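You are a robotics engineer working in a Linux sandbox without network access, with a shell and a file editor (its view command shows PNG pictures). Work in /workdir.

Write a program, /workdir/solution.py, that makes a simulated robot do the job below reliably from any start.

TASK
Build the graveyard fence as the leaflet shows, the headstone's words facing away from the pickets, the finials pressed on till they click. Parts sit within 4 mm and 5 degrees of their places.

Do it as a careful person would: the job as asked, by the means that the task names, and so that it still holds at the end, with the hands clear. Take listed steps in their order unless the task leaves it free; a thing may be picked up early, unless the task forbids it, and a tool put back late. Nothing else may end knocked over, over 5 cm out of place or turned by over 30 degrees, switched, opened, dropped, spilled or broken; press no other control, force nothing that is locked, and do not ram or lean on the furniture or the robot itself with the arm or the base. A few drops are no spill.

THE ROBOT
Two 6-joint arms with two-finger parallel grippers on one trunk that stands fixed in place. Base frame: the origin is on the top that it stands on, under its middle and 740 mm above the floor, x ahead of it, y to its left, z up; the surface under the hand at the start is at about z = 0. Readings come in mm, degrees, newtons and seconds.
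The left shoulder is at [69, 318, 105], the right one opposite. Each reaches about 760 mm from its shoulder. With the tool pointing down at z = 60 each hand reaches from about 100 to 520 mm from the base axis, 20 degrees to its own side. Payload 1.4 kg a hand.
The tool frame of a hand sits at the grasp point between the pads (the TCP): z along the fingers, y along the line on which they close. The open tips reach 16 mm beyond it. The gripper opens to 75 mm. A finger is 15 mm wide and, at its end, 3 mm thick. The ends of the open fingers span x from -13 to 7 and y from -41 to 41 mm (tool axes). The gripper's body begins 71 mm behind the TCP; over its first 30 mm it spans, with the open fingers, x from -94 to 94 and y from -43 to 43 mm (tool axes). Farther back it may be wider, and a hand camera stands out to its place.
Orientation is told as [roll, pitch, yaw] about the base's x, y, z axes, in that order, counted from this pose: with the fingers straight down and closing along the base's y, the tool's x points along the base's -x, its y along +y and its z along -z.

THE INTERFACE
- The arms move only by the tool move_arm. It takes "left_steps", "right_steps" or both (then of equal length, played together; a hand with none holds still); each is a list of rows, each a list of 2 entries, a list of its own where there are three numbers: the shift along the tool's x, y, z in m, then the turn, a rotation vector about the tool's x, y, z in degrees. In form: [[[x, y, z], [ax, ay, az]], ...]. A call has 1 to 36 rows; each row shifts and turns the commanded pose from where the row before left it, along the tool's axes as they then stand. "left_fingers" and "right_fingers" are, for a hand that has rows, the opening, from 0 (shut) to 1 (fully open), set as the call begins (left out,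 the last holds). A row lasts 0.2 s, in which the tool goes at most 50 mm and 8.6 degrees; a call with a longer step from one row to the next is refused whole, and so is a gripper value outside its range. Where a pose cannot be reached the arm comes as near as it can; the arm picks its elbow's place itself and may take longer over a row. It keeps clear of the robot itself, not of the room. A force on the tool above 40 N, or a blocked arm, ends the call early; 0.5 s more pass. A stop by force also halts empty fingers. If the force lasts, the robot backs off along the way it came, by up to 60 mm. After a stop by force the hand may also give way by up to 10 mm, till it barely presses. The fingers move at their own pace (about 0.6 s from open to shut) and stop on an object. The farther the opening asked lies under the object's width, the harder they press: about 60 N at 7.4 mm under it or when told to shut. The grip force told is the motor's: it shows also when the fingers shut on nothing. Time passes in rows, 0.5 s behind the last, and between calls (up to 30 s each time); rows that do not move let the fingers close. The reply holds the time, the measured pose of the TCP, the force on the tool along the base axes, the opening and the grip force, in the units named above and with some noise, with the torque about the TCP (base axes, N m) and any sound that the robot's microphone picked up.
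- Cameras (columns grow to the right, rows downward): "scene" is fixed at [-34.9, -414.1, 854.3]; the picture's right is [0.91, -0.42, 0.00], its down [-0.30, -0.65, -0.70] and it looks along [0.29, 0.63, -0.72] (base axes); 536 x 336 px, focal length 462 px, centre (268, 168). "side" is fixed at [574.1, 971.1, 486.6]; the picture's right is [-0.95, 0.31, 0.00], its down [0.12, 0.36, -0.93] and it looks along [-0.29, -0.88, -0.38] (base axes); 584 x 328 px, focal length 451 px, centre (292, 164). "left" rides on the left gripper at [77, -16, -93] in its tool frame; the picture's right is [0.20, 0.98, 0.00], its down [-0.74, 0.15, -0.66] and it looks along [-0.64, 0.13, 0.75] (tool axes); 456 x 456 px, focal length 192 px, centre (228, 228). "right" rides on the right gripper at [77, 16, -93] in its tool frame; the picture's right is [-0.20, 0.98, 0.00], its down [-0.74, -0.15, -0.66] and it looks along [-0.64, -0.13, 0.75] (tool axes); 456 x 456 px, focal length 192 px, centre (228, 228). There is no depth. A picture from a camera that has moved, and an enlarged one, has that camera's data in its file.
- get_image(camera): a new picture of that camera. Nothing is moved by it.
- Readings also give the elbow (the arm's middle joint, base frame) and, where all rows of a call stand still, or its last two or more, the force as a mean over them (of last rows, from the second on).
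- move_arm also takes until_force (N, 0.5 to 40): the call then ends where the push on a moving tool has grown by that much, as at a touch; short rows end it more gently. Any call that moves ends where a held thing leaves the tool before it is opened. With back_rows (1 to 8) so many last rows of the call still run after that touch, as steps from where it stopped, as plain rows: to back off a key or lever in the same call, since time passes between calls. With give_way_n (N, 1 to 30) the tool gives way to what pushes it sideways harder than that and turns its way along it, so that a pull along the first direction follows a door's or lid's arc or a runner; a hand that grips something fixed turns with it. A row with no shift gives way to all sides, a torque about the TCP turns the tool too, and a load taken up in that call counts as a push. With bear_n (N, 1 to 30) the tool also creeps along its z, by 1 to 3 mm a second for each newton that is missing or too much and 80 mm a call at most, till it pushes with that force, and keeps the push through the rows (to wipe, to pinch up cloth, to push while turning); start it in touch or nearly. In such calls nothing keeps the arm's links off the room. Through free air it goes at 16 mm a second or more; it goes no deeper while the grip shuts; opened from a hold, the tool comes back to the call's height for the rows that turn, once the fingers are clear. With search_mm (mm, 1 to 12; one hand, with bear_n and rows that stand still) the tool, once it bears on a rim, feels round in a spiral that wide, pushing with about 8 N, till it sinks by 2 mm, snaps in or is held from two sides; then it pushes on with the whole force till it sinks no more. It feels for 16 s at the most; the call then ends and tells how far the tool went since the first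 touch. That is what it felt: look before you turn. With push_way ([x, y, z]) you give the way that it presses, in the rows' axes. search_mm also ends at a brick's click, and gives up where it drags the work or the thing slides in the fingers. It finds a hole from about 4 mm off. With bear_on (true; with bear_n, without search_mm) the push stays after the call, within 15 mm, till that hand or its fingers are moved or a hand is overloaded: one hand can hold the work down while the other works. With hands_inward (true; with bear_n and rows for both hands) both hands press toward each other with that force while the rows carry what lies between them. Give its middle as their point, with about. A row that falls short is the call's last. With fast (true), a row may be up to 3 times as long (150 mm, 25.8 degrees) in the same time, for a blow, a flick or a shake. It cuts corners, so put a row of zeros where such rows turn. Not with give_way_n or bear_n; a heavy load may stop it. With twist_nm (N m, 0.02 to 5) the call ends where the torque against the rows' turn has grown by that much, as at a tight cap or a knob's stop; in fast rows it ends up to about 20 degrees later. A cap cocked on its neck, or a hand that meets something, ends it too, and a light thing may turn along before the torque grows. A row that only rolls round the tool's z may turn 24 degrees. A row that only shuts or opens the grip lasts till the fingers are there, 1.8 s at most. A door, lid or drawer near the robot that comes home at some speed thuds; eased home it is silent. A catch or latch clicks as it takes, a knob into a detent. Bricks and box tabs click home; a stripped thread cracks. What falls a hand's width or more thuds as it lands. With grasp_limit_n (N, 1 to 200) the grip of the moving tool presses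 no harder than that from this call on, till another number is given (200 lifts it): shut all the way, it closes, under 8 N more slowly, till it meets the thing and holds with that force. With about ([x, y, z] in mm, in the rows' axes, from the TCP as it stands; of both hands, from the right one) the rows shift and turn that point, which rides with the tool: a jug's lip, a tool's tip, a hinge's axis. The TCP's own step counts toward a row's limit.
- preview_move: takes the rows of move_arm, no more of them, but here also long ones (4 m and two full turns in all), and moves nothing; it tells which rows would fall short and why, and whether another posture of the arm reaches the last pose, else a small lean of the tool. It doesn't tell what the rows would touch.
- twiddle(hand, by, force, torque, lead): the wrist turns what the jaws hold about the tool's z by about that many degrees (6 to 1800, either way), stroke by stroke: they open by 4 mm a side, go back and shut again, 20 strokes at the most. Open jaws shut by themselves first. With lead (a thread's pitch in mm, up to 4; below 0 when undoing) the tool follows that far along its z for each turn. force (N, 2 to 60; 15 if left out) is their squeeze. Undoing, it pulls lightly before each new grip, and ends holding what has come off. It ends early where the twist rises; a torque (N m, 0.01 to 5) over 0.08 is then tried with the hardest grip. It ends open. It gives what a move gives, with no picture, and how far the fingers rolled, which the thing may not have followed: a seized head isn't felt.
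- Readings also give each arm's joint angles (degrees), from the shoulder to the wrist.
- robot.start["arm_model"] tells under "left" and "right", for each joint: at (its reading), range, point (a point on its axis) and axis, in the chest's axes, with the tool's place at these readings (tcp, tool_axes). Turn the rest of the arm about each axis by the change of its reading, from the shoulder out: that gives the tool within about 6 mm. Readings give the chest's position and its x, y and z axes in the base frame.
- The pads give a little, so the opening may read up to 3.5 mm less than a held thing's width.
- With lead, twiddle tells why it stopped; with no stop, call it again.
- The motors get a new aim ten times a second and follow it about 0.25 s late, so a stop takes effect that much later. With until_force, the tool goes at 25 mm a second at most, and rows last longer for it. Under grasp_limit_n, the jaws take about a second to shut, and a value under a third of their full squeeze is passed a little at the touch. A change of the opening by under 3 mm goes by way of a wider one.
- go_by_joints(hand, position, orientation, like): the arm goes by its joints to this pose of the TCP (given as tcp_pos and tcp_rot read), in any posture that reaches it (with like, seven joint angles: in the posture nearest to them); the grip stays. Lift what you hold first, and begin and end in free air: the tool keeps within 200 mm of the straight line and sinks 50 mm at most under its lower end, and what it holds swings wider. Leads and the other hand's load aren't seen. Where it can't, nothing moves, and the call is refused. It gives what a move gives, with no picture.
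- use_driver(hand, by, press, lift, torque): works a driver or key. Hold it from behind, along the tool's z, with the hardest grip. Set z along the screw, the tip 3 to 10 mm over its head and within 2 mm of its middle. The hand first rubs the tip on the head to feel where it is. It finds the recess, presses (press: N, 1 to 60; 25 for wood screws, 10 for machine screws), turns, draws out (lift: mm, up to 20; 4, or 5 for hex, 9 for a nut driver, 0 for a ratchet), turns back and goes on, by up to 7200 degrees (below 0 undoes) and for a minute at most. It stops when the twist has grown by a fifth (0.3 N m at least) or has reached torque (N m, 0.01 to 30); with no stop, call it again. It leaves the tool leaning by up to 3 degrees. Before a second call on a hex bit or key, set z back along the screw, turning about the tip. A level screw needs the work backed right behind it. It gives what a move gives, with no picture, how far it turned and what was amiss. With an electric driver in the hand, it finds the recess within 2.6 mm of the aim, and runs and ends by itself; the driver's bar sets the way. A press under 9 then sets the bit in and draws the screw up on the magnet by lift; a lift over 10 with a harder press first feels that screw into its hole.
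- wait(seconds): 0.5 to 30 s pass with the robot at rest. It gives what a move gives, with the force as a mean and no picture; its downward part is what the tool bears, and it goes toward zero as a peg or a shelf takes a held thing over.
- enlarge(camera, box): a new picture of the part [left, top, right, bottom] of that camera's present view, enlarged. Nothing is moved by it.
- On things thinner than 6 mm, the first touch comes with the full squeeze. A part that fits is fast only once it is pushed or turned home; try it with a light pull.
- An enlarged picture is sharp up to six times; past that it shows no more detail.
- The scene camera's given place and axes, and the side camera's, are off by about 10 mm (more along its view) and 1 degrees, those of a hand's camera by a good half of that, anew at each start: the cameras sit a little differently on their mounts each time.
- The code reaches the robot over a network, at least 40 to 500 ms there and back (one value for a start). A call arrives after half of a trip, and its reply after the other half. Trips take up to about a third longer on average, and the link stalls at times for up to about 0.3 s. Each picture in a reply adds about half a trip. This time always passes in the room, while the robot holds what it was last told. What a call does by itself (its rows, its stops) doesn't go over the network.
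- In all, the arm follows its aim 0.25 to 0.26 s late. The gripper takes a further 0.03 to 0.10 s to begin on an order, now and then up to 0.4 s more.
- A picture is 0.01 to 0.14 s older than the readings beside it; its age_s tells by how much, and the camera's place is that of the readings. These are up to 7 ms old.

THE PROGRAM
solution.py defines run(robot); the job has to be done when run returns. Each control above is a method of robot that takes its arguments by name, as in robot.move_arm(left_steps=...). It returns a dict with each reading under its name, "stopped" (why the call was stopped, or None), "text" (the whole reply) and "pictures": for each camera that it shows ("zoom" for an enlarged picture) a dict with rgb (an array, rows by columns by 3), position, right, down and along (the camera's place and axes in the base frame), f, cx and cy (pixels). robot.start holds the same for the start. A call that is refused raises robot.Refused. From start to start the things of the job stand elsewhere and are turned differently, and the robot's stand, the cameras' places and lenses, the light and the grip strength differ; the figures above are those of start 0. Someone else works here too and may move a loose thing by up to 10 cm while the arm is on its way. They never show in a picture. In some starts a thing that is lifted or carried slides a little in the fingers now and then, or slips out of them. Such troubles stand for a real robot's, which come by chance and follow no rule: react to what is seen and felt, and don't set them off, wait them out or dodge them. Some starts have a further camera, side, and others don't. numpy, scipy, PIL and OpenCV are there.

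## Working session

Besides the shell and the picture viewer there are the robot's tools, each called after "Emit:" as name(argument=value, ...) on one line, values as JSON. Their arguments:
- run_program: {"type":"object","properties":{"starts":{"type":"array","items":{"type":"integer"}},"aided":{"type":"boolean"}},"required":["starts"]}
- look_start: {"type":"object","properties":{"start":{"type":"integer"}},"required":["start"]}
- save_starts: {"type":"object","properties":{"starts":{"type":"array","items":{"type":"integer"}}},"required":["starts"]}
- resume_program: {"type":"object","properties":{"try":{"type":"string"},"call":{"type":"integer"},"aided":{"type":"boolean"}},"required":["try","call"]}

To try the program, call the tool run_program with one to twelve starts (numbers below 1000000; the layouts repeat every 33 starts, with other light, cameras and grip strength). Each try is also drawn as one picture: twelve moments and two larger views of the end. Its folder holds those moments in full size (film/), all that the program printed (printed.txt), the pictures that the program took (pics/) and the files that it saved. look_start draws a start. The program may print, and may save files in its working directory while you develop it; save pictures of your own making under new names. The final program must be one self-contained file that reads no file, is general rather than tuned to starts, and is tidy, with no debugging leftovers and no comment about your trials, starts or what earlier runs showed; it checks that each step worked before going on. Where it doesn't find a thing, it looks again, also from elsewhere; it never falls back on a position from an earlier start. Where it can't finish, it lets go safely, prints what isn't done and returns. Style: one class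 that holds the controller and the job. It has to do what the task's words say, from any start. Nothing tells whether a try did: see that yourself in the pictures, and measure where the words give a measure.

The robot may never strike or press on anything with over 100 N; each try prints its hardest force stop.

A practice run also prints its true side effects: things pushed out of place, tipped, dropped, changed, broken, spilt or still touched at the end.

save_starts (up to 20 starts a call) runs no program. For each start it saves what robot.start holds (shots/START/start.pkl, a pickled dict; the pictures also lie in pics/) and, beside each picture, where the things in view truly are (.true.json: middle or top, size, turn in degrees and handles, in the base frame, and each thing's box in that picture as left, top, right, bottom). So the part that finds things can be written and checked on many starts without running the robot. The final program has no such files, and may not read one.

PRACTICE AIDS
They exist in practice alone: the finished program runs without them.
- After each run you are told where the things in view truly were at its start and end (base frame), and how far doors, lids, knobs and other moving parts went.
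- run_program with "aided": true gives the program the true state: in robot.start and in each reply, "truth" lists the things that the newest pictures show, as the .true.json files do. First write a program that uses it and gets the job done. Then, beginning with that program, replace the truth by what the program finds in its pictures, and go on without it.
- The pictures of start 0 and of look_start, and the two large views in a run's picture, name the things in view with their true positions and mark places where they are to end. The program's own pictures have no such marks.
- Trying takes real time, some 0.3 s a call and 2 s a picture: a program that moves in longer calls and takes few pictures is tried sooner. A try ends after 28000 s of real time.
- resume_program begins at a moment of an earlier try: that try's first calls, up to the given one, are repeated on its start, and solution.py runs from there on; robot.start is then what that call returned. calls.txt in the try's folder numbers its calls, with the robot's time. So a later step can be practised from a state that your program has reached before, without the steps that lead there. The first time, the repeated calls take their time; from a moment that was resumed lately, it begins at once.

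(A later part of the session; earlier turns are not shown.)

```bash
cd /workdir && ls && wc -l src/* && cat build.sh && cat src/a_model.py
```

```text
build.sh
exp.py
pics
runs
shots
solution.py
src
start0
tools
v
  444 src/a_model.py
  368 src/b_state.py
  218 src/c_find.py
  216 src/d_move.py
  437 src/e_job.py
   41 src/z_debug.py
 1724 total
#!/bin/bash
cd /workdir
if [ "$1" = final ]; then cat src/[a-y]_*.py | grep -v '  #D$' > solution.py; else cat src/[a-z]_*.py $1 > solution.py; fi
cat src/[a-z]_*.py > tools/sol.py
"""Builds the graveyard fence: headstone, tall pickets, short pickets, rail, finials.

The outlines of the kit's parts are fitted to the edges in the pictures. One Kalman filter holds
the places of the parts together with the errors of the cameras and the arms, so each look also
calibrates the robot. The arms are steered by their joints: a small fading shake frees them of
their friction, and a push is asked for through their stiffness. Units: mm, degrees, newtons.
"""
from collections import Counter
from contextlib import suppress
from itertools import islice, product

import cv2
import numpy as np
from scipy.sparse.csgraph import dijkstra
from scipy.spatial import ConvexHull
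from scipy.spatial.transform import Rotation


# ---------------------------------------------------------------- poses (4 x 4 matrices)

def unit(v):
    return v / (np.linalg.norm(v, axis=-1, keepdims=True) + 1e-12)


def pose(axes, origin):
    out = np.zeros(np.shape(axes)[:-2] + (4, 4))
    out[..., :3, :3], out[..., :3, 3], out[..., 3, 3] = axes, origin, 1
    return out


def shift(x=0.0, y=0.0, z=0.0):
    return pose(np.eye(3), [x, y, z])


def turn(axis, angle):
    """A turn about x, y or z (0, 1, 2); an array of angles gives an array of poses."""
    i, j = (axis + 1) % 3, (axis + 2) % 3
    cos, sin = np.cos(np.radians(angle)), np.sin(np.radians(angle))
    out = np.zeros(np.shape(angle) + (4, 4)) + np.eye(4)
    out[..., i, i], out[..., i, j], out[..., j, i], out[..., j, j] = cos, -sin, sin, cos
    return out


def twist(step):
    """The pose of a shift and a rotation vector."""
    step = np.array(step, float)
    return pose(Rotation.from_rotvec(step[..., 3:], degrees=True).as_matrix(), step[..., :3])


def untwist(place):
    angles = Rotation.from_matrix(place[..., :3, :3]).as_rotvec(degrees=True)
    return np.concatenate([place[..., :3, 3], angles], -1)


def inv(place):
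    return np.linalg.inv(place)


def carry(place, points):
    """Points of a pose's own frame, told in the outer frame."""
    points = np.asarray(points, float)
    if points.ndim == 1:
        return place[..., :3, :3] @ points + place[..., :3, 3]
    return points @ np.swapaxes(place[..., :3, :3], -1, -2) + place[..., None, :3, 3]


def lean(heading, tilt):
    """The tool pointing down, then tilted so that its fingers point toward the heading."""
    return turn(2, heading) @ turn(1, 180 - tilt)


def bearing(v):
    return np.degrees(np.arctan2(v[1], v[0]))


def lattice(*ranges):
    return np.stack(np.meshgrid(*ranges, indexing="ij"), -1).reshape(-1, len(ranges)).astype(float)


def span(reach, step):
    count = round(reach / step)
    return np.arange(-count, count + 1) * step


# ---------------------------------------------------------------- shapes
# A shape has samples of its edges (for seeing), convex solids (for hiding and colliding) and
# points on its skin. An edge sample is a row with these columns:

POINT, TANGENT, FACE_A, FACE_B, OUTWARD = (slice(i, i + 3) for i in range(0, 15, 3))
SHARP, TONE = 15, 16
PLAIN, DARK, WARM = 0, 1, 2  # how the inside of an outline differs from its outside


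def circle(radius, z, x=0.0, y=0.0, count=40):
    angle = np.arange(count) * 2 * np.pi / count
    return np.c_[x + radius * np.cos(angle), y + radius * np.sin(angle), np.full(count, z)]


def oblong(x0, x1, y0, y1, z):
    y0, y1 = sorted((y0, y1))
    return np.array([[x1, y0, z], [x1, y1, z], [x0, y1, z], [x0, y0, z]], float)


def box(x0, x1, y0, y1, z0, z1):
    return [oblong(x0, x1, y0, y1, z0), oblong(x0, x1, y0, y1, z1)]


def lathe(profile, count=40, x=0.0):
    return [circle(radius, z, x, count=count) for radius, z in profile]


def loft(loops, tone=PLAIN, step=3.0, skip=(), creases=True):
    """Edge samples of the surface through a stack of loops; skip names loops to leave out."""
    loops = np.array(loops)
    middles = np.broadcast_to(loops.mean(1, keepdims=True), loops.shape)
    here = np.concatenate([middles[:1], loops, middles[-1:]])
    ahead = np.roll(here, -1, 1)
    faces = unit(np.cross(ahead[1:] - here[:-1], here[1:] - ahead[:-1]))
    rings = np.delete(np.stack([here[1:-1], ahead[1:-1], faces[:-1], faces[1:]], 2), list(skip), 0)
    ribs = np.stack([here[1:-2], here[2:-1], faces[1:-1], np.roll(faces[1:-1], 1, 1)], 2)
    edges = np.concatenate([rings, ribs]).reshape(-1, 4, 3)
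    counts = np.linalg.norm((edges[:, 1] - edges[:, 0]) / step, axis=1).round().astype(int).clip(1)
    along = np.concatenate([(np.arange(n) + 0.5) / n for n in counts])[:, None]
    start, end, a, b = np.repeat(edges, counts, 0).transpose(1, 0, 2)
    return np.c_[start + along * (end - start), unit(end - start), a, b, unit(a + b),
                 creases & ((a * b).sum(1) < 0.3), np.full(len(a), tone)]


def spot(radius, z, x, y, tone, count=28):
    """Edge samples of a hole or a screw head in a level face."""
    points = circle(radius, z, x, y, count)
    outward, up = unit(points - [x, y, z]), np.tile([0, 0, 1.0], (count, 1))
    return np.c_[points, np.cross(up, outward), up, up, outward, np.tile([1, tone], (count, 1))]


def shape(solids, edges=(), grain=10.0):
    hulls, skin = [], []
    for loops in solids:
        hull = ConvexHull(np.concatenate(loops))
        hulls.append(np.unique(hull.equations.round(4), axis=0))
        spread = []
        for corners in hull.points[hull.simplices]:
            n = int(2 * np.ptp(corners, axis=0).max() / grain) + 1
            mix = np.array([(i, j, n - i - j) for i in range(n + 1) for j in range(n + 1 - i)])
            spread.append(mix @ corners / n)
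        spread = np.concatenate(spread)
        spread = spread[np.argsort(-np.linalg.norm(spread - hull.points.mean(0), axis=1))]
        kept = np.unique((spread / grain).round(), axis=0, return_index=True)[1]
        skin += [hull.points[hull.vertices], spread[kept]]
    skin = np.unique(np.concatenate(skin).round(2), axis=0)
    return {"edges": np.concatenate([np.zeros((0, 17)), *edges]), "solids": hulls, "skin": skin,
            "low": skin.min(0), "high": skin.max(0), "middle": (skin.min(0) + skin.max(0)) / 2}


def slot(x, z0, z1):
    """The four walls that take the headstone's foot: their solids and their edges."""
    walls = [box(x + a, x + a + 5, -33.4, 33.4, z0, z1) for a in (-12.4, 7.4)]
    walls += [box(x - 7.5, x + 7.5, 28.5 * s, 33.4 * s, z0, z1) for s in (-1, 1)]
    outer = box(x - 12.4, x + 12.4, -33.3, 33.3, z0, z1)
    return walls, loft(outer + box(x - 7.6, x + 7.6, -28.5, 28.5, z0, z1)[::-1], step=2)


def picket(height):
    shaft = [(5, 0), (8, 4), (8, height - 4), (5, height)]
    collar = [(8, 88), (12.4, 94), (12.4, 98)]
    edges = loft(lathe(shaft[:2] + collar + [(8, 98)] + shaft[2:]), DARK, 3, (2, 5), False)
    return shape([lathe(shaft, 10), lathe(collar, 10)], [edges])


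def finger(side):
    """A finger with its slide; the pad lies in the plane y = 0."""
    cuts = [(-48, -58.3, 6.3, 3.0, 22.1), (-36, -49.6, 6.3, 2.25, 17.1),
            (-24, -39.2, 6.3, 1.6, 12.0), (-14, -30.0, 6.3, 1.0, 7.7), (-6, -22.7, 6.3, 0.45, 6.3),
            (0, -17.2, 6.3, 0.1, 5.2), (8, -10.2, 6.3, 0.1, 3.75), (13.6, -5.0, 6.2, 0.0, 2.8)]
    loops = [oblong(x0, x1, side * y0, side * y1, z) for z, x0, x1, y0, y1 in cuts]
    tip = oblong(-3.5, 4.0, 0, side * 2.5, 15.5)
    root = box(-88, 6.3, side * 3, side * 25, -57, -48)
    x = -28 if side > 0 else -88
    slide = box(x, x + 28, -side * 23, side * 27, -71, -57)
    edges = loft(loops, DARK, 2, range(len(loops) - 1), False)
    return shape([loops[:4], loops[3:] + [tip], root, slide], [edges], 8)


def make_shapes():
    plate, ridge = box(-58, 26, -125, 125, 0, 12), box(-19, 19, -120, 120, 12, 44)
    base_walls, base_slot = slot(-40, 12, 25.5)
    base_edges = [loft(plate, step=5), loft(ridge, step=5), base_slot]
    base_edges += [spot(8.1, 44, 0, y, DARK) for y in HOLES]
    base_edges += [spot(3.5, 12, -40, y, WARM, 10) for y in (-105, 105)]
    block, sole = box(-46, 46, -46, 46, 0, 33.7), box(-20, 20, -45, 45, 0, 6)
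    holder_walls, holder_slot = slot(0, 6, 19)
    rail = box(-16, 16, -120, 120, 0, 12)
    finial = [(11.5, 0), (11.5, 17), (5.7, 20.6), (10.2, 28.3), (8.1, 35.6), (1.5, 48)]
    finial_edges = loft(lathe(finial), step=1.5, skip=(2,), creases=False)
    finial_edges[:, SHARP] = np.isclose(finial_edges[:, 2], 17)  # the top of its collar
    arc = np.linspace(0, np.pi, 15)
    rim = np.r_[[[28, 0]], np.c_[28 * np.cos(arc), 48 + 28 * np.sin(arc)], [[-28, 0]]]
    stone = [np.c_[np.full(len(rim), x), rim] for x in (-7, 7)]
    raised = [loop + [0, 0, 6] for loop in stone]
    sheet = [oblong(-96.5, -96, -210, 210, 0), oblong(38, 38.5, -210, 210, 265)]
    sheet_edges = loft(sheet, DARK, 12, creases=False)
    sheet_edges[:, OUTWARD] *= -1  # the paper is brighter than what lies round it
    camera = carry(shift(88, 0, -104) @ turn(1, -41), lattice(*[(-15, 15)] * 3))
    stalk = [oblong(-20, -19, -8, 8, -128), oblong(-20, 80, -9, 9, -112), oblong(70, 80, -9, 9, -92)]
    dome = [np.r_[circle(r, z, y=72, count=12), circle(r, z, y=-72, count=12)]
            for r, z in ((48, 0), (47, 45), (34, 66), (12, 79))]
    return {
        "base": shape([plate, ridge] + base_walls, base_edges, 30),
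        "block": shape([block], [loft(block, WARM)], 30),
        "holder": shape([sole] + holder_walls, [loft(sole, WARM), holder_slot], 30),
        "filled-holder": shape([sole, raised] + holder_walls,
                               [loft(sole, WARM), holder_slot, loft(raised, step=2)], 30),
        "leaflet": shape([sheet + [oblong(-96, 96, -200, 200, 0)]], [sheet_edges], 60),
        "base holes": shape([[circle(9, z, 0, y, 8) for z in (43, 44)] for y in HOLES]),
        "block holes": shape([[circle(9, z, x, y, 8) for z in (33, 34)] for x, y in SOCKETS]),
        "stone": shape([stone], [loft(stone, step=2)]),
        "tall": picket(165),
        "short": picket(135),
        "rail": shape([rail], [loft(rail, WARM, 4)] + [spot(8.6, 12, 0, y, PLAIN) for y in HOLES]),
        "finial": shape([lathe(finial[:3], 10), lathe(finial[2:], 10)], [finial_edges]),
        "finger+": finger(1),
        "finger-": finger(-1),
        "palm": shape([box(-86, -2, -43, 43, -84, -70), box(-94, -72, -16, 16, -112, -84),
                       lathe([(29, -198), (29, -84)], 10, -44)], grain=12),
        "camera": shape([[camera], stalk], grain=12),
        "wrist": shape([box(-30, 30, -33, 33, -30, 30), lathe([(30, 28), (30, 92)], 8, 74),
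                        box(0, 74, -33, 33, 20, 60)], grain=22),
        "forearm": shape([box(30, 250, -24, 24, 36, 84), box(-42, 70, -42, 42, -42, 84)], grain=22),
        "upper arm": shape([box(-26, 26, -30, 30, 0, 264), box(-38, 38, -48, 48, 190, 300),
                            lathe([(34, -30), (34, 75)], 10), box(-26, 26, -44, 44, -30, 60)], grain=40),
        "shoulder": shape([lathe([(52, -105), (52, 30)], 10)], grain=40),
        "guard": shape([dome, lathe([(65, 0), (64, 112), (46, 142), (15, 159)], 16)], grain=200),
        "mast": shape([lathe([(50, 0), (50, 45), (36, 100)], 10),
                       [circle(22, 60, count=8), circle(22, 560, -170, count=8)],
                       box(-195, -135, -28, 28, 530, 680), box(-175, -90, -75, 75, 650, 730)],
                      grain=80),
    }


def gap(points, kind, place, far=45.0):
    """For each set of points, how near it comes to a body (far, if it is no nearer)."""
    body, local = SHAPES[kind], carry(inv(place), points)
    near = ((local > body["low"] - far) & (local < body["high"] + far)).all(-1)
    out = np.full(near.shape, far)
    if near.any():
        local = local[near].T
        out[near] = np.min([(p[:, :3] @ local + p[:, 3:]).max(0) for p in body["solids"]], 0)
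    return out.min(-1).clip(max=far)


HOLES = (-90, -30, 30, 90)
SOCKETS = lattice((-28, 28), (-28, 28))
BLACK = ("tall", "short", "finger+", "finger-", "palm", "shoulder", "mast")
SHAPES = make_shapes()
LIMBS = ("shoulder", "upper arm", "forearm", "wrist")


# ---------------------------------------------------------------- arms

HAND = {"left": -1, "right": 1}
FOOT = {"left": shift(60, 300, 105), "right": shift(60, -300, 105)}
LOWEST = np.array([-146, -86, 24, -86, 12, -116.0])
HIGHEST = np.array([171, 116, 173, 88, 168, 116.0])
STIFFNESS = np.array([80, 80, 80, 10, 10, 10.0])  # N m per radian
FRICTION = np.array([0.35, 0.6, 0.65, 1.0, 0.9, 0.9])  # how far a moving joint trails
SHAKE = np.array([0.5, 1.1, -0.9, 1.2, 1.05, 0.75])  # a swing that just frees each joint


def chain(side, joints):
    """The frames of the six links and of the tool, from the arm's foot."""
    s, q = HAND[side], np.moveaxis(np.asarray(joints, float), -1, 0)
    frames = [turn(2, s * q[0])]
    for step in (shift(20) @ turn(1, q[1]), shift(z=264) @ turn(1, q[2] - 90),
                 shift(245, 0, 60) @ turn(1, q[3]), shift(74) @ turn(2, s * (90 - q[4])),
                 shift(35.3) @ turn(0, s * q[5]), shift(131, 0, -44) @ turn(1, 90)):
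        frames.append(frames[-1] @ step)
    return np.array(frames)


def joint_lines(side, frames):
    """Each joint's axis and a point on it."""
    s = HAND[side]
    axes = [sign * frame[..., :3, k]
            for frame, k, sign in zip(frames, (2, 1, 1, 1, 2, 0), (s, 1, 1, 1, -s, s))]
    return np.array(axes), frames[:6, ..., :3, 3]


def solve_joints(side, tool):
    """The joint angles for a pose of the tool told from the arm's foot, or None."""
    s = HAND[side]
    wrist = carry(tool, [-44, 0, -166.3])
    heading = bearing(wrist)
    local = turn(2, -heading) @ tool
    swing, pitch = np.arcsin(np.clip(local[1, 2], -1, 1)), np.arctan2(-local[2, 2], local[0, 2])
    out, up = np.hypot(*wrist[:2]) - 20 - 74 * np.cos(pitch), wrist[2] + 74 * np.sin(pitch)
    fore = np.hypot(245, 60)
    cos = (out ** 2 + up ** 2 - 264 ** 2 - fore ** 2) / (2 * 264 * fore)
    if abs(cos) > 1:
        return None
    shoulder = np.arctan2(out, up) - np.arctan2(fore * np.sqrt(1 - cos ** 2), 264 + fore * cos)
    elbow = np.arccos(cos) + np.arctan2(60, 245)
    shoulder, elbow, pitch, swing = np.degrees([shoulder, elbow, pitch, swing])
    rest = turn(2, -swing) @ turn(1, -pitch) @ local
    roll = np.degrees(np.arctan2(rest[2, 1], rest[1, 1]))
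    return np.array([s * heading, shoulder, elbow, pitch + 90 - shoulder - elbow,
                     90 - s * swing, s * roll])


def effort(change):
    """The length of a move in joint space."""
    return np.linalg.norm(change * [1, 1, 1, 0.6, 0.6, 0.4], axis=-1)


def tool_steps(side, path):
    """The shift and turn of the tool, in its own axes, from each set of angles to the next."""
    tools = chain(side, path)[6]
    return untwist(inv(tools[:-1]) @ tools[1:])


def divide(side, path, pace, swing):
    """A path of joint angles, less its start, in steps of at most pace mm and swing degrees."""
    out = []
    for start, end in zip(path, path[1:]):
        steps = tool_steps(side, np.linspace(start, end, 9)) * 8
        count = max(np.linalg.norm(steps[:, :3], axis=1).max() / pace,
                    np.linalg.norm(steps[:, 3:], axis=1).max() / swing)
        out.append(np.linspace(start, end, int(count) + 2)[1:])
    return np.concatenate(out)


def read_tool(reply, side):
    axes = Rotation.from_euler("xyz", reply[side + "_tcp_rot"], degrees=True).as_matrix()
    return pose(axes, reply[side + "_tcp_pos"]) @ lean(0, 0)


# ---------------------------------------------------------------- pictures

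def camera_pose(picture):
    axes = Rotation.from_matrix(np.c_[picture["right"], picture["down"], picture["along"]])
    return pose(axes.as_matrix(), picture["position"])


def develop(picture, camera):
    """Adds the two layers in which edges are sought: brightness and warmth of colour."""
    rgb = picture["rgb"].astype(np.float32)
    bright = rgb.mean(2) / max(70.0, float(np.percentile(rgb, 70)))
    warm = np.log((rgb[..., 0] + 25) / (rgb[..., 2] + 25))
    layers = np.dstack([cv2.GaussianBlur(bright, (0, 0), 0.7), cv2.GaussianBlur(warm, (0, 0), 1.0)])
    return dict(picture, camera=camera, layers=layers, size=np.array(rgb.shape[1::-1]))


def project(picture, points):
    centre = [picture["cx"] - 0.5, picture["cy"] - 0.5]
    return points[..., :2] * (picture["f"] / np.maximum(points[..., 2:], 1.0)) + centre


def in_frame(picture, points, border=4):
    pixels = project(picture, points)
    inside = (pixels > border) & (pixels < picture["size"] - 1 - border)
    return inside.all(-1) & (points[..., 2] > 15)


def sample(image, pixels):
    pixels = pixels.astype(np.float32)
    return cv2.remap(image, pixels[..., 0], pixels[..., 1], cv2.INTER_CUBIC,
                     borderMode=cv2.BORDER_REPLICATE)


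def hidden(points, eye, kind, place, grow):
    """Which points a body, grown by a margin, hides from the eye."""
    body, back = SHAPES[kind], inv(place)
    points, eye, grow = carry(back, points), carry(back, eye), np.zeros(len(points)) + grow
    miss = np.linalg.norm(np.cross(unit(points - eye), body["middle"] - eye), axis=1)
    near = np.flatnonzero(miss < np.linalg.norm(body["high"] - body["middle"]) + grow)
    out = np.zeros(len(points), bool)
    for planes in body["solids"] if len(near) else ():
        a = points[near] @ planes[:, :3].T + planes[:, 3] - grow[near, None]
        b = planes[:, :3] @ eye + planes[:, 3] - grow[near, None]
        cut = a / (a - b + 1e-9)
        enter = np.where(a > 0, np.where(b > 0, 2, cut), 0).max(1)
        out[near] |= enter < np.where((b > 0) & (a <= 0), cut, 1).min(1)
    return out


def facing(kind, eye):
    """The edge samples of a shape that are turned to an eye given in the shape's frame."""
    edges = SHAPES[kind]["edges"]
    sight = unit(eye - edges[:, POINT])
    a, b = (sight * edges[:, FACE_A]).sum(1), (sight * edges[:, FACE_B]).sum(1)
    crease = (edges[:, SHARP] > 0) & (a > 0.04) & (b > 0.04)
    edges = edges.copy()
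    edges[crease & (a != b), TONE] = PLAIN
    return edges[((a * b < 0) | crease) & (np.abs((sight * edges[:, TANGENT]).sum(1)) < 0.97)]


def trace(picture, view, edges):
    """Pixels and outward normals of edge samples; view is the shape's pose in the camera."""
    pixels, ahead, outside = (project(picture, carry(view, edges[:, POINT] + 0.1 * step))
                              for step in (0, edges[:, TANGENT], edges[:, OUTWARD]))
    normals = unit(ahead - pixels)[:, ::-1] * [-1, 1]
    return pixels, normals * np.where(((outside - pixels) * normals).sum(1) < 0, -1, 1)[:, None]


def nearest_edges(picture, pixels, normals, tones, reach):
    """For each sample: how far along its normal the likeliest edge lies, and its strength."""
    steps = span(reach + 1, 0.5)
    line = pixels[:, None] + steps[:, None] * normals[:, None]
    aside = (normals[:, ::-1] * [1, -1])[:, None]
    profile = np.mean([sample(picture["layers"], line + k * aside) for k in (-1.5, 0, 1.5)], 0)
    slope = profile[:, 2:] - profile[:, :-2]
    power = np.where((tones == DARK)[:, None], slope[..., 0], np.linalg.norm(slope, axis=2))
    power[(tones == WARM)[:, None] & (slope[..., 1] > -0.01)] = 0
    before, peak, after, steps = power[:, :-2], power[:, 1:-1], power[:, 2:], steps[2:-2]
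    found = np.where((peak > before) & (peak >= after) & (peak > 0.022), peak, 0)
    pick = np.arange(len(pixels)), (np.sqrt(found) / (1 + (steps / (0.7 * reach)) ** 2)).argmax(1)
    bend = np.minimum(before[pick] - 2 * peak[pick] + after[pick], -1e-9)
    return steps[pick[1]] + np.clip(0.25 * (before[pick] - after[pick]) / bend, -1, 1), found[pick]


def edge_fields(picture, blur):
    """For each tone, the direction of the edges at every pixel, faded where they are faint."""
    if ("fields", blur) not in picture:
        layers = cv2.GaussianBlur(picture["layers"], (0, 0), blur)
        slope = (cv2.Sobel(layers, -1, 1, 0) + 1j * cv2.Sobel(layers, -1, 0, 1)) * (blur / 8)
        slope[..., 1] *= 1.5
        size = np.abs(slope)
        fields = np.array([(slope ** 2).sum(2) / ((size ** 2).sum(2) + 0.02 ** 2),
                           slope[..., 0] / np.hypot(size[..., 0], 0.04),
                           -slope[..., 1] / np.hypot(size[..., 1], 0.06)], np.complex64)
        fields[:, [0, -1]] = fields[:, :, [0, -1]] = 0
        picture["fields", blur] = fields
    return picture["fields", blur]


def agreement(picture, points, normals, tones, blur):
    """How well each of many placings of an outline (points in the camera) lies on edges."""
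    (width, height), scale = picture["size"].tolist(), picture["f"] / points[..., 2].clip(1)
    u = (points[..., 0] * scale + picture["cx"]).clip(0, width - 1).astype(np.int32)
    v = (points[..., 1] * scale + picture["cy"]).clip(0, height - 1).astype(np.int32)
    way = (normals[:, 0] - 1j * normals[:, 1]) ** np.where(tones == PLAIN, 2, 1)
    met = edge_fields(picture, blur).take((tones.astype(np.int32) * height + v) * width + u)
    return (met @ way.astype(np.complex64)).real / len(tones)
```

```bash
cd /workdir && cat src/b_state.py
```

```text
# ---------------------------------------------------------------- the kit

# The ways a thing can rest on the table, each with the turn after which it looks the same again.
# The first is how it is laid out; pickets and headstone are laid out in their holders.
RESTS = {
    "base": [(shift(), 360)],
    "block": [(shift(), 90)],
    "filled-holder": [(shift(), 180)],
    "leaflet": [(shift(), 360)],
    "tall": [(shift(-82, 0, 7.8) @ turn(1, 87.1), 360)],
    "short": [(shift(-67, 0, 7.8) @ turn(1, 87.1), 360)],
    "finial": [(shift(), 0), (shift(-22, 0, 12) @ turn(1, 93), 360)],
    "stone": [(shift(), 180), (shift(-38, 0, 7) @ turn(1, 90), 360),
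              (shift(0, 38, 28) @ turn(0, 90), 360)],
    "rail": [(shift(), 180), (shift(-6, 0, 16) @ turn(1, 90), 180)],
}
LARGE = ["base", "block", "filled-holder", "rail"]
PICKETS = ["tall 0", "tall 1", "short 0", "short 1"]
FINIALS = ["finial 0", "finial 1", "finial 2", "finial 3"]
PARTS = ["stone", *PICKETS, "rail", *FINIALS]


def grips(points, pad, headings, tilts, best, width, openings, cants=(0,)):
    """Ways to hold a part: the tool's pose on it, a cost, the width held and the opening. The
    first point and the first opening are the best ones. A hand that is short of room may come
    canted to one side; the closing pads then tip the part into line."""
    return [{"pose": shift(*point) @ lean(heading, tilt) @ inv(shift(*pad)),
             "cant": shift(*pad) @ turn(0, cant) @ inv(shift(*pad)),
             "width": width, "opening": opening,
             "cost": abs(tilt - best) / 5 + (openings[0] - opening) / 4 + abs(cant) / 2.5
             + np.linalg.norm(np.subtract(point, points[0])) / 10}
            for point, heading, tilt, opening, cant in product(points, headings, tilts, openings, cants)]


PICKET_GRIPS = (grips([(0, 0, 119)], (-2, 0, 4), [0], (25, 35, 45), 40, 16, [42])
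                + grips([(0, 0, 116), (0, 0, 72)], (0, 0, 11), [0], range(50, 131, 10), 40, 16,
                        (42, 30)))
GRIPS = {
    "stone": grips([(0, 0, 54)], (-2, 0, 3), (-90, 90), (-15, 0, 15, 30, 45), 15, 14, [40])
    + grips([(0, 0, 40)], (0, 0, 11.5), (0, 180), range(50, 111, 10), 40, 56, [75]),
    "tall": PICKET_GRIPS,
    "short": PICKET_GRIPS,
    "rail": grips([(0, y, 8) for y in (0, -30, 30, -60, 60, -90, 90)], (0, 0, 10.5), [90],
                  (-10, 0, 8, 14, 20, 28), 10, 32, (58, 45)),
    "finial": grips([(0, 0, 12)], (0, 0, 8), [0], (-20, -10, 0, 10, 18, 26, 34, 45, 60, 75, 90), 24,
                    23, (46, 35))
    + grips([(0, 0, 16)], (0, 0, 7), [0], (-10, 0, 10, 20), 20, 23, [39], (-16, -8, 8, 16))
    + grips([(0, 0, 28)], (-1, 0, 7), [0], (45, 55), -5, 20.4, (46, 35)),
}
SYMMETRY = {"stone": 360, "tall": 15, "short": 15, "rail": 180, "finial": 15}
ENTRY = {"stone": 13.5, "tall": 32, "short": 32, "rail": 67, "finial": 14}  # how far each goes in
LOOKALIKE = {"tall": "short", "short": "tall"}
LIKELY, CLEAR = 0.47, 0.62  # marks from which a find is looked at closely, and believed
IN_HAND, SLIPPED = (0.6, 0.05, 0.6, 0.1, 0.5, 0.1), (4, 0.3, 4, 1, 6, 1)
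RISE, HOVER, RELEASE = 55, 22, 16
EASY = {"stone": 5, "tall": 5, "short": 5, "rail": 0, "finial": 16}
TRAVEL_ROOM = 18
HEIGHT = {"left": 63, "right": 105}  # above the loose things on each arm's side
PARKING = {"left": (135, 470), "right": (-60, 500)}
MARGINS = {"leaflet": 6, "mast": 3}
SELF_MARGIN = 3
NUDGED = (1, 1, 0.2, 0.5, 0.5, 1)
ON_TABLE = (4, 4, 0.2, 0.1, 0.1, 4)  # doubt about a thing just found standing on the table
PLAY = np.array([0.15, 0.08, 0.06, 0.1, 0.15, 0.2])  # slack in the joints
WANDER = np.array([0.7, 0.7, 0.7, 0.15, 0.15, 0.15])  # error of the tool that goes with posture
UP = np.array([0, 0, 1.0])
POSTURE = np.array([30, 0, 100, 60, 90, 0.0])
TABLE = lattice(np.arange(-20, 641, 20), np.arange(-300, 701, 20), [15])


class FenceBuilder:
    """The controller and the job."""

    def __init__(self, robot):
        self.robot, self.reply, self.side = robot, robot.start, "left"
        self.random = np.random.default_rng(0)
        self.state, self.index, self.doubt = {}, {}, np.zeros((0, 0))
        self.things, self.last_seen, self.seats, self.clicked = {}, {}, {}, set()
        self.held, self.grip, self.calibrated, self.words_known = None, None, set(), False
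        self.misses, self.unknown = Counter(), 195  # below this height, things are yet to be found
        self.lens = {name: develop(p, name) for name, p in robot.start["pictures"].items()}
        self.fixed = [name for name in self.lens if name not in HAND]
        self.joints, self.command, self.trim, self.told_mount, self.width = {}, {}, {}, {}, {}
        for name in self.fixed:
            self.declare(name, camera_pose(self.lens[name]), (8, 8, 18, 0.8, 0.8, 0.8))
        for side in HAND:
            tool = read_tool(robot.start, side)
            self.joints[side] = self.command[side] = solve_joints(side, inv(FOOT[side]) @ tool)
            self.trim[side], self.width[side] = np.zeros(6), robot.start[side + "_width"]
            self.told_mount[side] = inv(tool) @ camera_pose(self.lens[side])
            self.declare((side, "mount"), self.told_mount[side], (4, 4, 9, 0.4, 0.4, 0.4))
            self.declare((side, "foot"), FOOT[side], (15, 15, 5, 1, 1, 1))
            self.declare((side, "zero"), np.zeros(6), 1.8)
            self.declare((side, "sag"), np.array([0, 2, 2, 4, 4, 0.0]), (0, 2, 3, 5, 5, 0))
            self.declare((side, "gain"), np.zeros(6), (0.003, 0.01, 0.01, 0.005, 0.005, 0.002))
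            self.declare((side, "play"), np.zeros(6), PLAY)
            self.declare((side, "wander"), np.zeros(6), WANDER)

    # ------------------------------------------------------------ the estimate

    def declare(self, name, value, doubt):
        """Starts one block of the filter anew. It is a pose or a vector of six."""
        if name not in self.index:
            self.index[name] = slice(len(self.doubt), len(self.doubt) + 6)
            self.doubt = np.pad(self.doubt, (0, 6))
        at = self.index[name]
        self.state[name] = value
        self.doubt[at] = self.doubt[:, at] = 0
        self.doubt[at, at] = np.diag((np.zeros(6) + doubt) ** 2)

    def loosen(self, name, doubt):
        """Adds doubt about a thing's pose, told along the axes of the table or of the hand."""
        axes, at = np.kron(np.eye(2), self.state[name][:3, :3]), self.index[name]
        if name == self.held:  # it turns about the pads, not about its own foot
            axes[3:, :3] = np.radians(np.cross(np.eye(3), self.state[name][:3, 3])) @ axes[:3, :3]
        self.doubt[at, at] += axes.T @ np.diag(np.square(doubt)) @ axes

    def put(self, name, place, doubt):
        self.things[name] = name.split()[0]
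        self.declare(name, place, 0)
        self.loosen(name, doubt)

    def fade(self, name, keep, doubt):
        """Lets an error that goes with the posture be partly forgotten."""
        at, keep = self.index[name], np.zeros(6) + keep
        self.state[name] = self.state[name] * keep
        self.doubt[at] *= keep[:, None]
        self.doubt[:, at] *= keep
        self.doubt[at, at] += np.diag((1 - keep ** 2) * doubt ** 2)

    def joint_error(self, side, joints):
        """True angles less read ones, and how that depends on the filter's blocks."""
        frames = chain(side, joints)
        axes, points = joint_lines(side, frames)
        lever = np.cross(axes, points - carry(frames[5], [45, 0, 0]))[..., 2] / 1000
        terms = {"zero": 1, "play": 1, "sag": np.moveaxis(lever, 0, -1), "gain": joints - POSTURE}
        return sum(self.state[side, key] * term for key, term in terms.items()), terms

    def frames(self, side, joints=None):
        """Where the links and the tool truly are at these readings (or at the present ones)."""
        joints = self.joints[side] if joints is None else joints
        frames = self.state[side, "foot"] @ chain(side, joints + self.joint_error(side, joints)[0])
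        frames[6] = frames[6] @ twist(self.state[side, "wander"])
        return frames

    def joints_for(self, tool, margin=2.5):
        """The readings at which the tool truly has this pose; None if it is out of reach."""
        side = self.side
        true = solve_joints(side, inv(self.state[side, "foot"]) @ tool
                            @ twist(-self.state[side, "wander"]))
        if true is None:
            return None
        joints = true - self.joint_error(side, true - self.state[side, "zero"])[0]
        return joints if min((joints - LOWEST).min(), (HIGHEST - joints).min()) > margin else None

    def tool(self):
        return self.frames(self.side)[6]

    def place(self, name):
        return self.tool() @ self.state[name] if name == self.held else self.state[name]

    def middle(self, name):
        return carry(self.place(name), SHAPES[name.split()[0]]["middle"])

    def skin(self, name):
        return carry(self.place(name), SHAPES[self.things[name]]["skin"])

    def eye(self, camera):
        if camera in HAND:
            return self.frames(camera)[6] @ self.state[camera, "mount"]
        return self.state[camera]

    def arm_bodies(self, side, joints=None, width=None):
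        frames = self.frames(side, joints)
        half = (self.width[side] if width is None else width) / 2
        places = dict(zip(LIMBS, frames), palm=frames[6], camera=frames[6] @ turn(2, 12 * HAND[side]))
        places.update({"finger+": frames[6] @ shift(y=half), "finger-": frames[6] @ shift(y=-half)})
        return {(side, kind): (kind, place) for kind, place in places.items()}

    def bodies(self):
        """All that is known to be in the room: name -> (shape, pose)."""
        out = {name: (kind, self.place(name)) for name, kind in self.things.items()}
        out["mast"] = "mast", shift(*(self.state["left", "foot"] - FOOT["left"])[:2, 3])
        return {**out, **self.arm_bodies("left"), **self.arm_bodies("right")}

    def sway(self, name):
        """How a camera or a body moves in the room (shift at the origin, turn) with the state."""
        out = np.zeros((6, len(self.doubt)))

        def rides_on(block, place):
            axes, spin = place[:3, :3], np.radians(place[:3, :3])
            out[:, self.index[block]] = np.block([[axes, np.cross(place[:3, 3], spin.T).T],
                                                  [0 * axes, spin]])

        side = self.side if name == self.held else name[0] if isinstance(name, tuple) else name
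        if side in HAND:
            frames = self.frames(side)
            axes, points = joint_lines(side, frames)
            screws = np.radians(np.c_[np.cross(points, axes), axes].T)
            for key, term in self.joint_error(side, self.joints[side])[1].items():
                out[:, self.index[side, key]] = screws * term
            rides_on((side, "foot"), self.state[side, "foot"])
            rides_on((side, "wander"), frames[6])
        if name in HAND:
            rides_on((name, "mount"), self.eye(name))
        elif name in self.state:
            rides_on(name, self.place(name))
        return out

    # ------------------------------------------------------------ seeing

    def snap(self, camera, around=None, border=8):
        """A new picture, enlarged round the given points if there are any."""
        lens, frame = self.lens[camera], None
        if around is not None:
            pixels = project(lens, carry(inv(self.eye(camera)), around))
            low = np.clip(pixels.min(0) - border, 0, lens["size"])
            high = np.clip(pixels.max(0) + border, 0, lens["size"])
            half = lens["size"] / 2 * max(((high - low) / lens["size"]).max(), 1 / 5.5)
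            centre = np.clip((low + high) / 2, half, lens["size"] - half)
            if half[0] < 0.42 * lens["size"][0]:
                frame = [round(v) for v in np.r_[centre - half, centre + half]]
        if frame:
            picture = self.robot.enlarge(camera=camera, box=frame)["pictures"]["zoom"]
        else:
            picture = self.robot.get_image(camera=camera)["pictures"][camera]
        if camera in HAND:
            tool = camera_pose(picture) @ inv(self.told_mount[camera])
            self.joints[camera] = solve_joints(camera, inv(FOOT[camera]) @ tool)
        return develop(picture, camera)

    def in_sight(self, picture, points, bodies, owners=None, eye=None):
        """Which points show in a picture. A body hides its own points without a margin."""
        camera = picture["camera"]
        eye = self.eye(camera) if eye is None else eye
        seen = in_frame(picture, carry(inv(eye), points))
        for number, (name, (kind, place)) in enumerate(bodies.items()):
            if name != (camera, "camera") and seen.any():
                grow = 0.8 if name in self.things or name[0] == camera else 3.0
                if owners is not None:
                    grow = np.where(owners[seen] == number, -0.3, grow)
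                seen[seen] = ~hidden(points[seen], eye[:3, 3], kind, place, grow)
        return seen

    def outlines(self, picture, names):
        """The edge samples of these bodies that should show in a picture, a few pixels apart."""
        bodies, eye, edges = self.bodies(), self.eye(picture["camera"]), {}
        for name in names:
            kind, place = bodies[name]
            rows = facing(kind, carry(inv(place), eye[:3, 3]))
            cells = project(picture, carry(inv(eye) @ place, rows[:, POINT])) // 2.5
            edges[name] = rows[np.unique(cells @ [1, 4099], return_index=True)[1]]
        numbers = [list(bodies).index(name) for name in names]
        owners = np.repeat(numbers, [len(edges[name]) for name in names])
        points = np.concatenate([carry(bodies[n][1], edges[n][:, POINT]) for n in names])
        seen = self.in_sight(picture, points, bodies, owners)
        black = np.array([kind in BLACK for kind, _ in bodies.values()])[owners]
        beyond = points + 600 * unit(points - eye[:3, 3])
        for number, (kind, place) in enumerate(bodies.values()):
            backdrop = kind if kind in BLACK else kind + " holes"
            asked = seen & black & (owners != number)
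            if backdrop in SHAPES and asked.any():  # black on black shows no edge
                seen[asked] = ~hidden(beyond[asked], eye[:3, 3], backdrop, place, 2.0)
        edges = {name: edges[name][seen[owners == k]] for name, k in zip(names, numbers)}
        return {name: rows for name, rows in edges.items() if len(rows) >= 10}

    def fit(self, pictures, names, seed=None):
        """Corrects the state by the outlines of these bodies. Tells for each what share of its
        samples lies on an edge, and how many there are. seed maps a body to a first guess of
        where the pictures show it."""
        prior, size = dict(self.state), len(self.doubt)
        step, first_eyes = np.zeros(size), [self.eye(picture["camera"]) for picture in pictures]
        for round_, limit in enumerate(((0, 0) if seed else ()) + (9, 6, 4, 3, 2.5)):
            if round_ in (0, 2, 4):
                shown = [self.outlines(picture, names) for picture in pictures]
                sways = {n: self.sway(n) for n in set(names) | {p["camera"] for p in pictures}}
            bodies, tally = self.bodies(), {}
            weight, pull = np.zeros((size, size)), np.zeros(size)
            for picture, edges, first_eye in zip(pictures, shown, first_eyes):
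                eye = self.eye(picture["camera"])
                for name, rows in edges.items():
                    if not limit and name not in seed:
                        continue
                    view = inv(eye) @ bodies[name][1]
                    pixels, normals = trace(picture, view, rows)
                    local = carry(view, rows[:, POINT])
                    scale = picture["f"] / local[:, 2:]
                    slope = np.c_[normals, -(normals * local[:, :2]).sum(1) / local[:, 2]]
                    slope = scale * slope @ eye[:3, :3].T
                    slope = np.c_[slope, np.cross(carry(eye, local), slope)]
                    link = sways[name] - sways[picture["camera"]]
                    grain = max(1.0, 0.4 * float(np.median(scale)))
                    if limit:
                        unsure = (slope @ (link @ self.doubt @ link.T) * slope).sum(1).mean()
                        reach = np.clip(3 * np.sqrt(abs(unsure)), 2.5 * grain, limit * grain)
                        off, power = nearest_edges(picture, pixels, normals, rows[:, TONE], reach)
                        trust = np.minimum(power / 0.08, 1) / (1 + (3 * off / reach) ** 2)
                        hits = (power > 0) & (np.abs(off) < grain)
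                        tally[name] = tally.get(name, 0) + np.array([hits.sum(), len(rows)])
                    else:
                        guess = trace(picture, inv(first_eye) @ seed[name], rows)[0]
                        off, trust = ((guess - pixels) * normals).sum(1), np.ones(len(rows))
                    trust = trust / (0.8 * grain) ** 2 / max(1, len(rows) / 150)
                    weight += link.T @ (slope.T * trust @ slope) @ link
                    pull += link.T @ (slope.T @ (trust * off))
            doubt = np.linalg.solve(np.eye(size) + self.doubt @ weight, self.doubt)
            step = doubt @ (pull + weight @ step)
            for name, at in self.index.items():
                value = prior[name]
                self.state[name] = value + step[at] if value.ndim == 1 else value @ twist(step[at])
        self.doubt = (doubt + doubt.T) / 2
        return {name: (hits / count, count) for name, (hits, count) in tally.items()}

    def landmarks(self):
        return [name for name, kind in self.things.items() if kind != "leaflet"]

    def absorb(self, pictures, names=None, seed=None):
        """Fits these things (or all), leaving out those that are not where they were thought."""
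        names = self.landmarks() if names is None else names
        state, doubt = dict(self.state), self.doubt.copy()
        marks = self.fit(pictures, names, seed)
        good = [name for name in marks if marks[name][0] > 0.55]
        if len(good) < len(marks):
            self.state, self.doubt = state, doubt
            if good:
                marks.update(self.fit(pictures, good, seed))
        self.show(pictures, marks)  #D
        return marks

    def align(self, pictures, names, pivot, steps, blur=2.0):
        """A seed for fit: of the given steps about a pivot, the one that lays these bodies
        together best on the pictures' edges."""
        moves, bodies = pivot @ twist(steps) @ inv(pivot), self.bodies()
        scores = -0.03 * np.linalg.norm(steps / (np.abs(steps).max(0) + 1e-9), axis=1)
        for picture in pictures:
            back = inv(self.eye(picture["camera"]))
            rows = [np.c_[carry(bodies[name][1], edges[:, POINT]),
                          trace(picture, back @ bodies[name][1], edges)[1], edges[:, TONE]]
                    for name, edges in self.outlines(picture, names).items()]
            if rows:
                rows = self.random.permutation(np.concatenate(rows))[:200]
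                scores += min(1, len(rows) / 60) * np.concatenate([
                    agreement(picture, carry(batch, rows[:, :3]), rows[:, 3:5], rows[:, 5], blur)
                    for batch in np.array_split(back @ moves, len(moves) // 2000 + 1)])
        return {name: moves[scores.argmax()] @ bodies[name][1] for name in names}

    def calibrate_mount(self, picture):
        """Finds how a hand's camera sits, from the outline of the open fingers."""
        side = picture["camera"]
        fingers = [(side, "finger+"), (side, "finger-")]
        steps = lattice(span(11, 1), span(11, 1), span(26, 2), [0], [0], [0])
        self.absorb([picture], fingers, self.align([picture], fingers, self.eye(side), steps))

    def orient(self, picture):
        """Takes in a picture whose camera may be far from where it is thought to be."""
        camera = picture["camera"]
        names = [name for name in self.landmarks() if name != self.held]
        if not names:
            return {}
        link = (self.sway(camera) - self.sway(names[0]))[3:]
        unsure = np.degrees(np.sqrt(np.trace(link @ self.doubt @ link.T)))
        seed = None
        if unsure > 0.9:
            pan, roll = span(min(2.5 * unsure, 11), 0.8), span(min(1.5 * unsure, 7.5), 2.5)
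            steps = lattice([0], [0], span(min(4 * unsure, 24), 12), pan, pan, roll)
            seed = self.align([picture], names, self.eye(camera), steps)
        return self.absorb([picture], names, seed)
```

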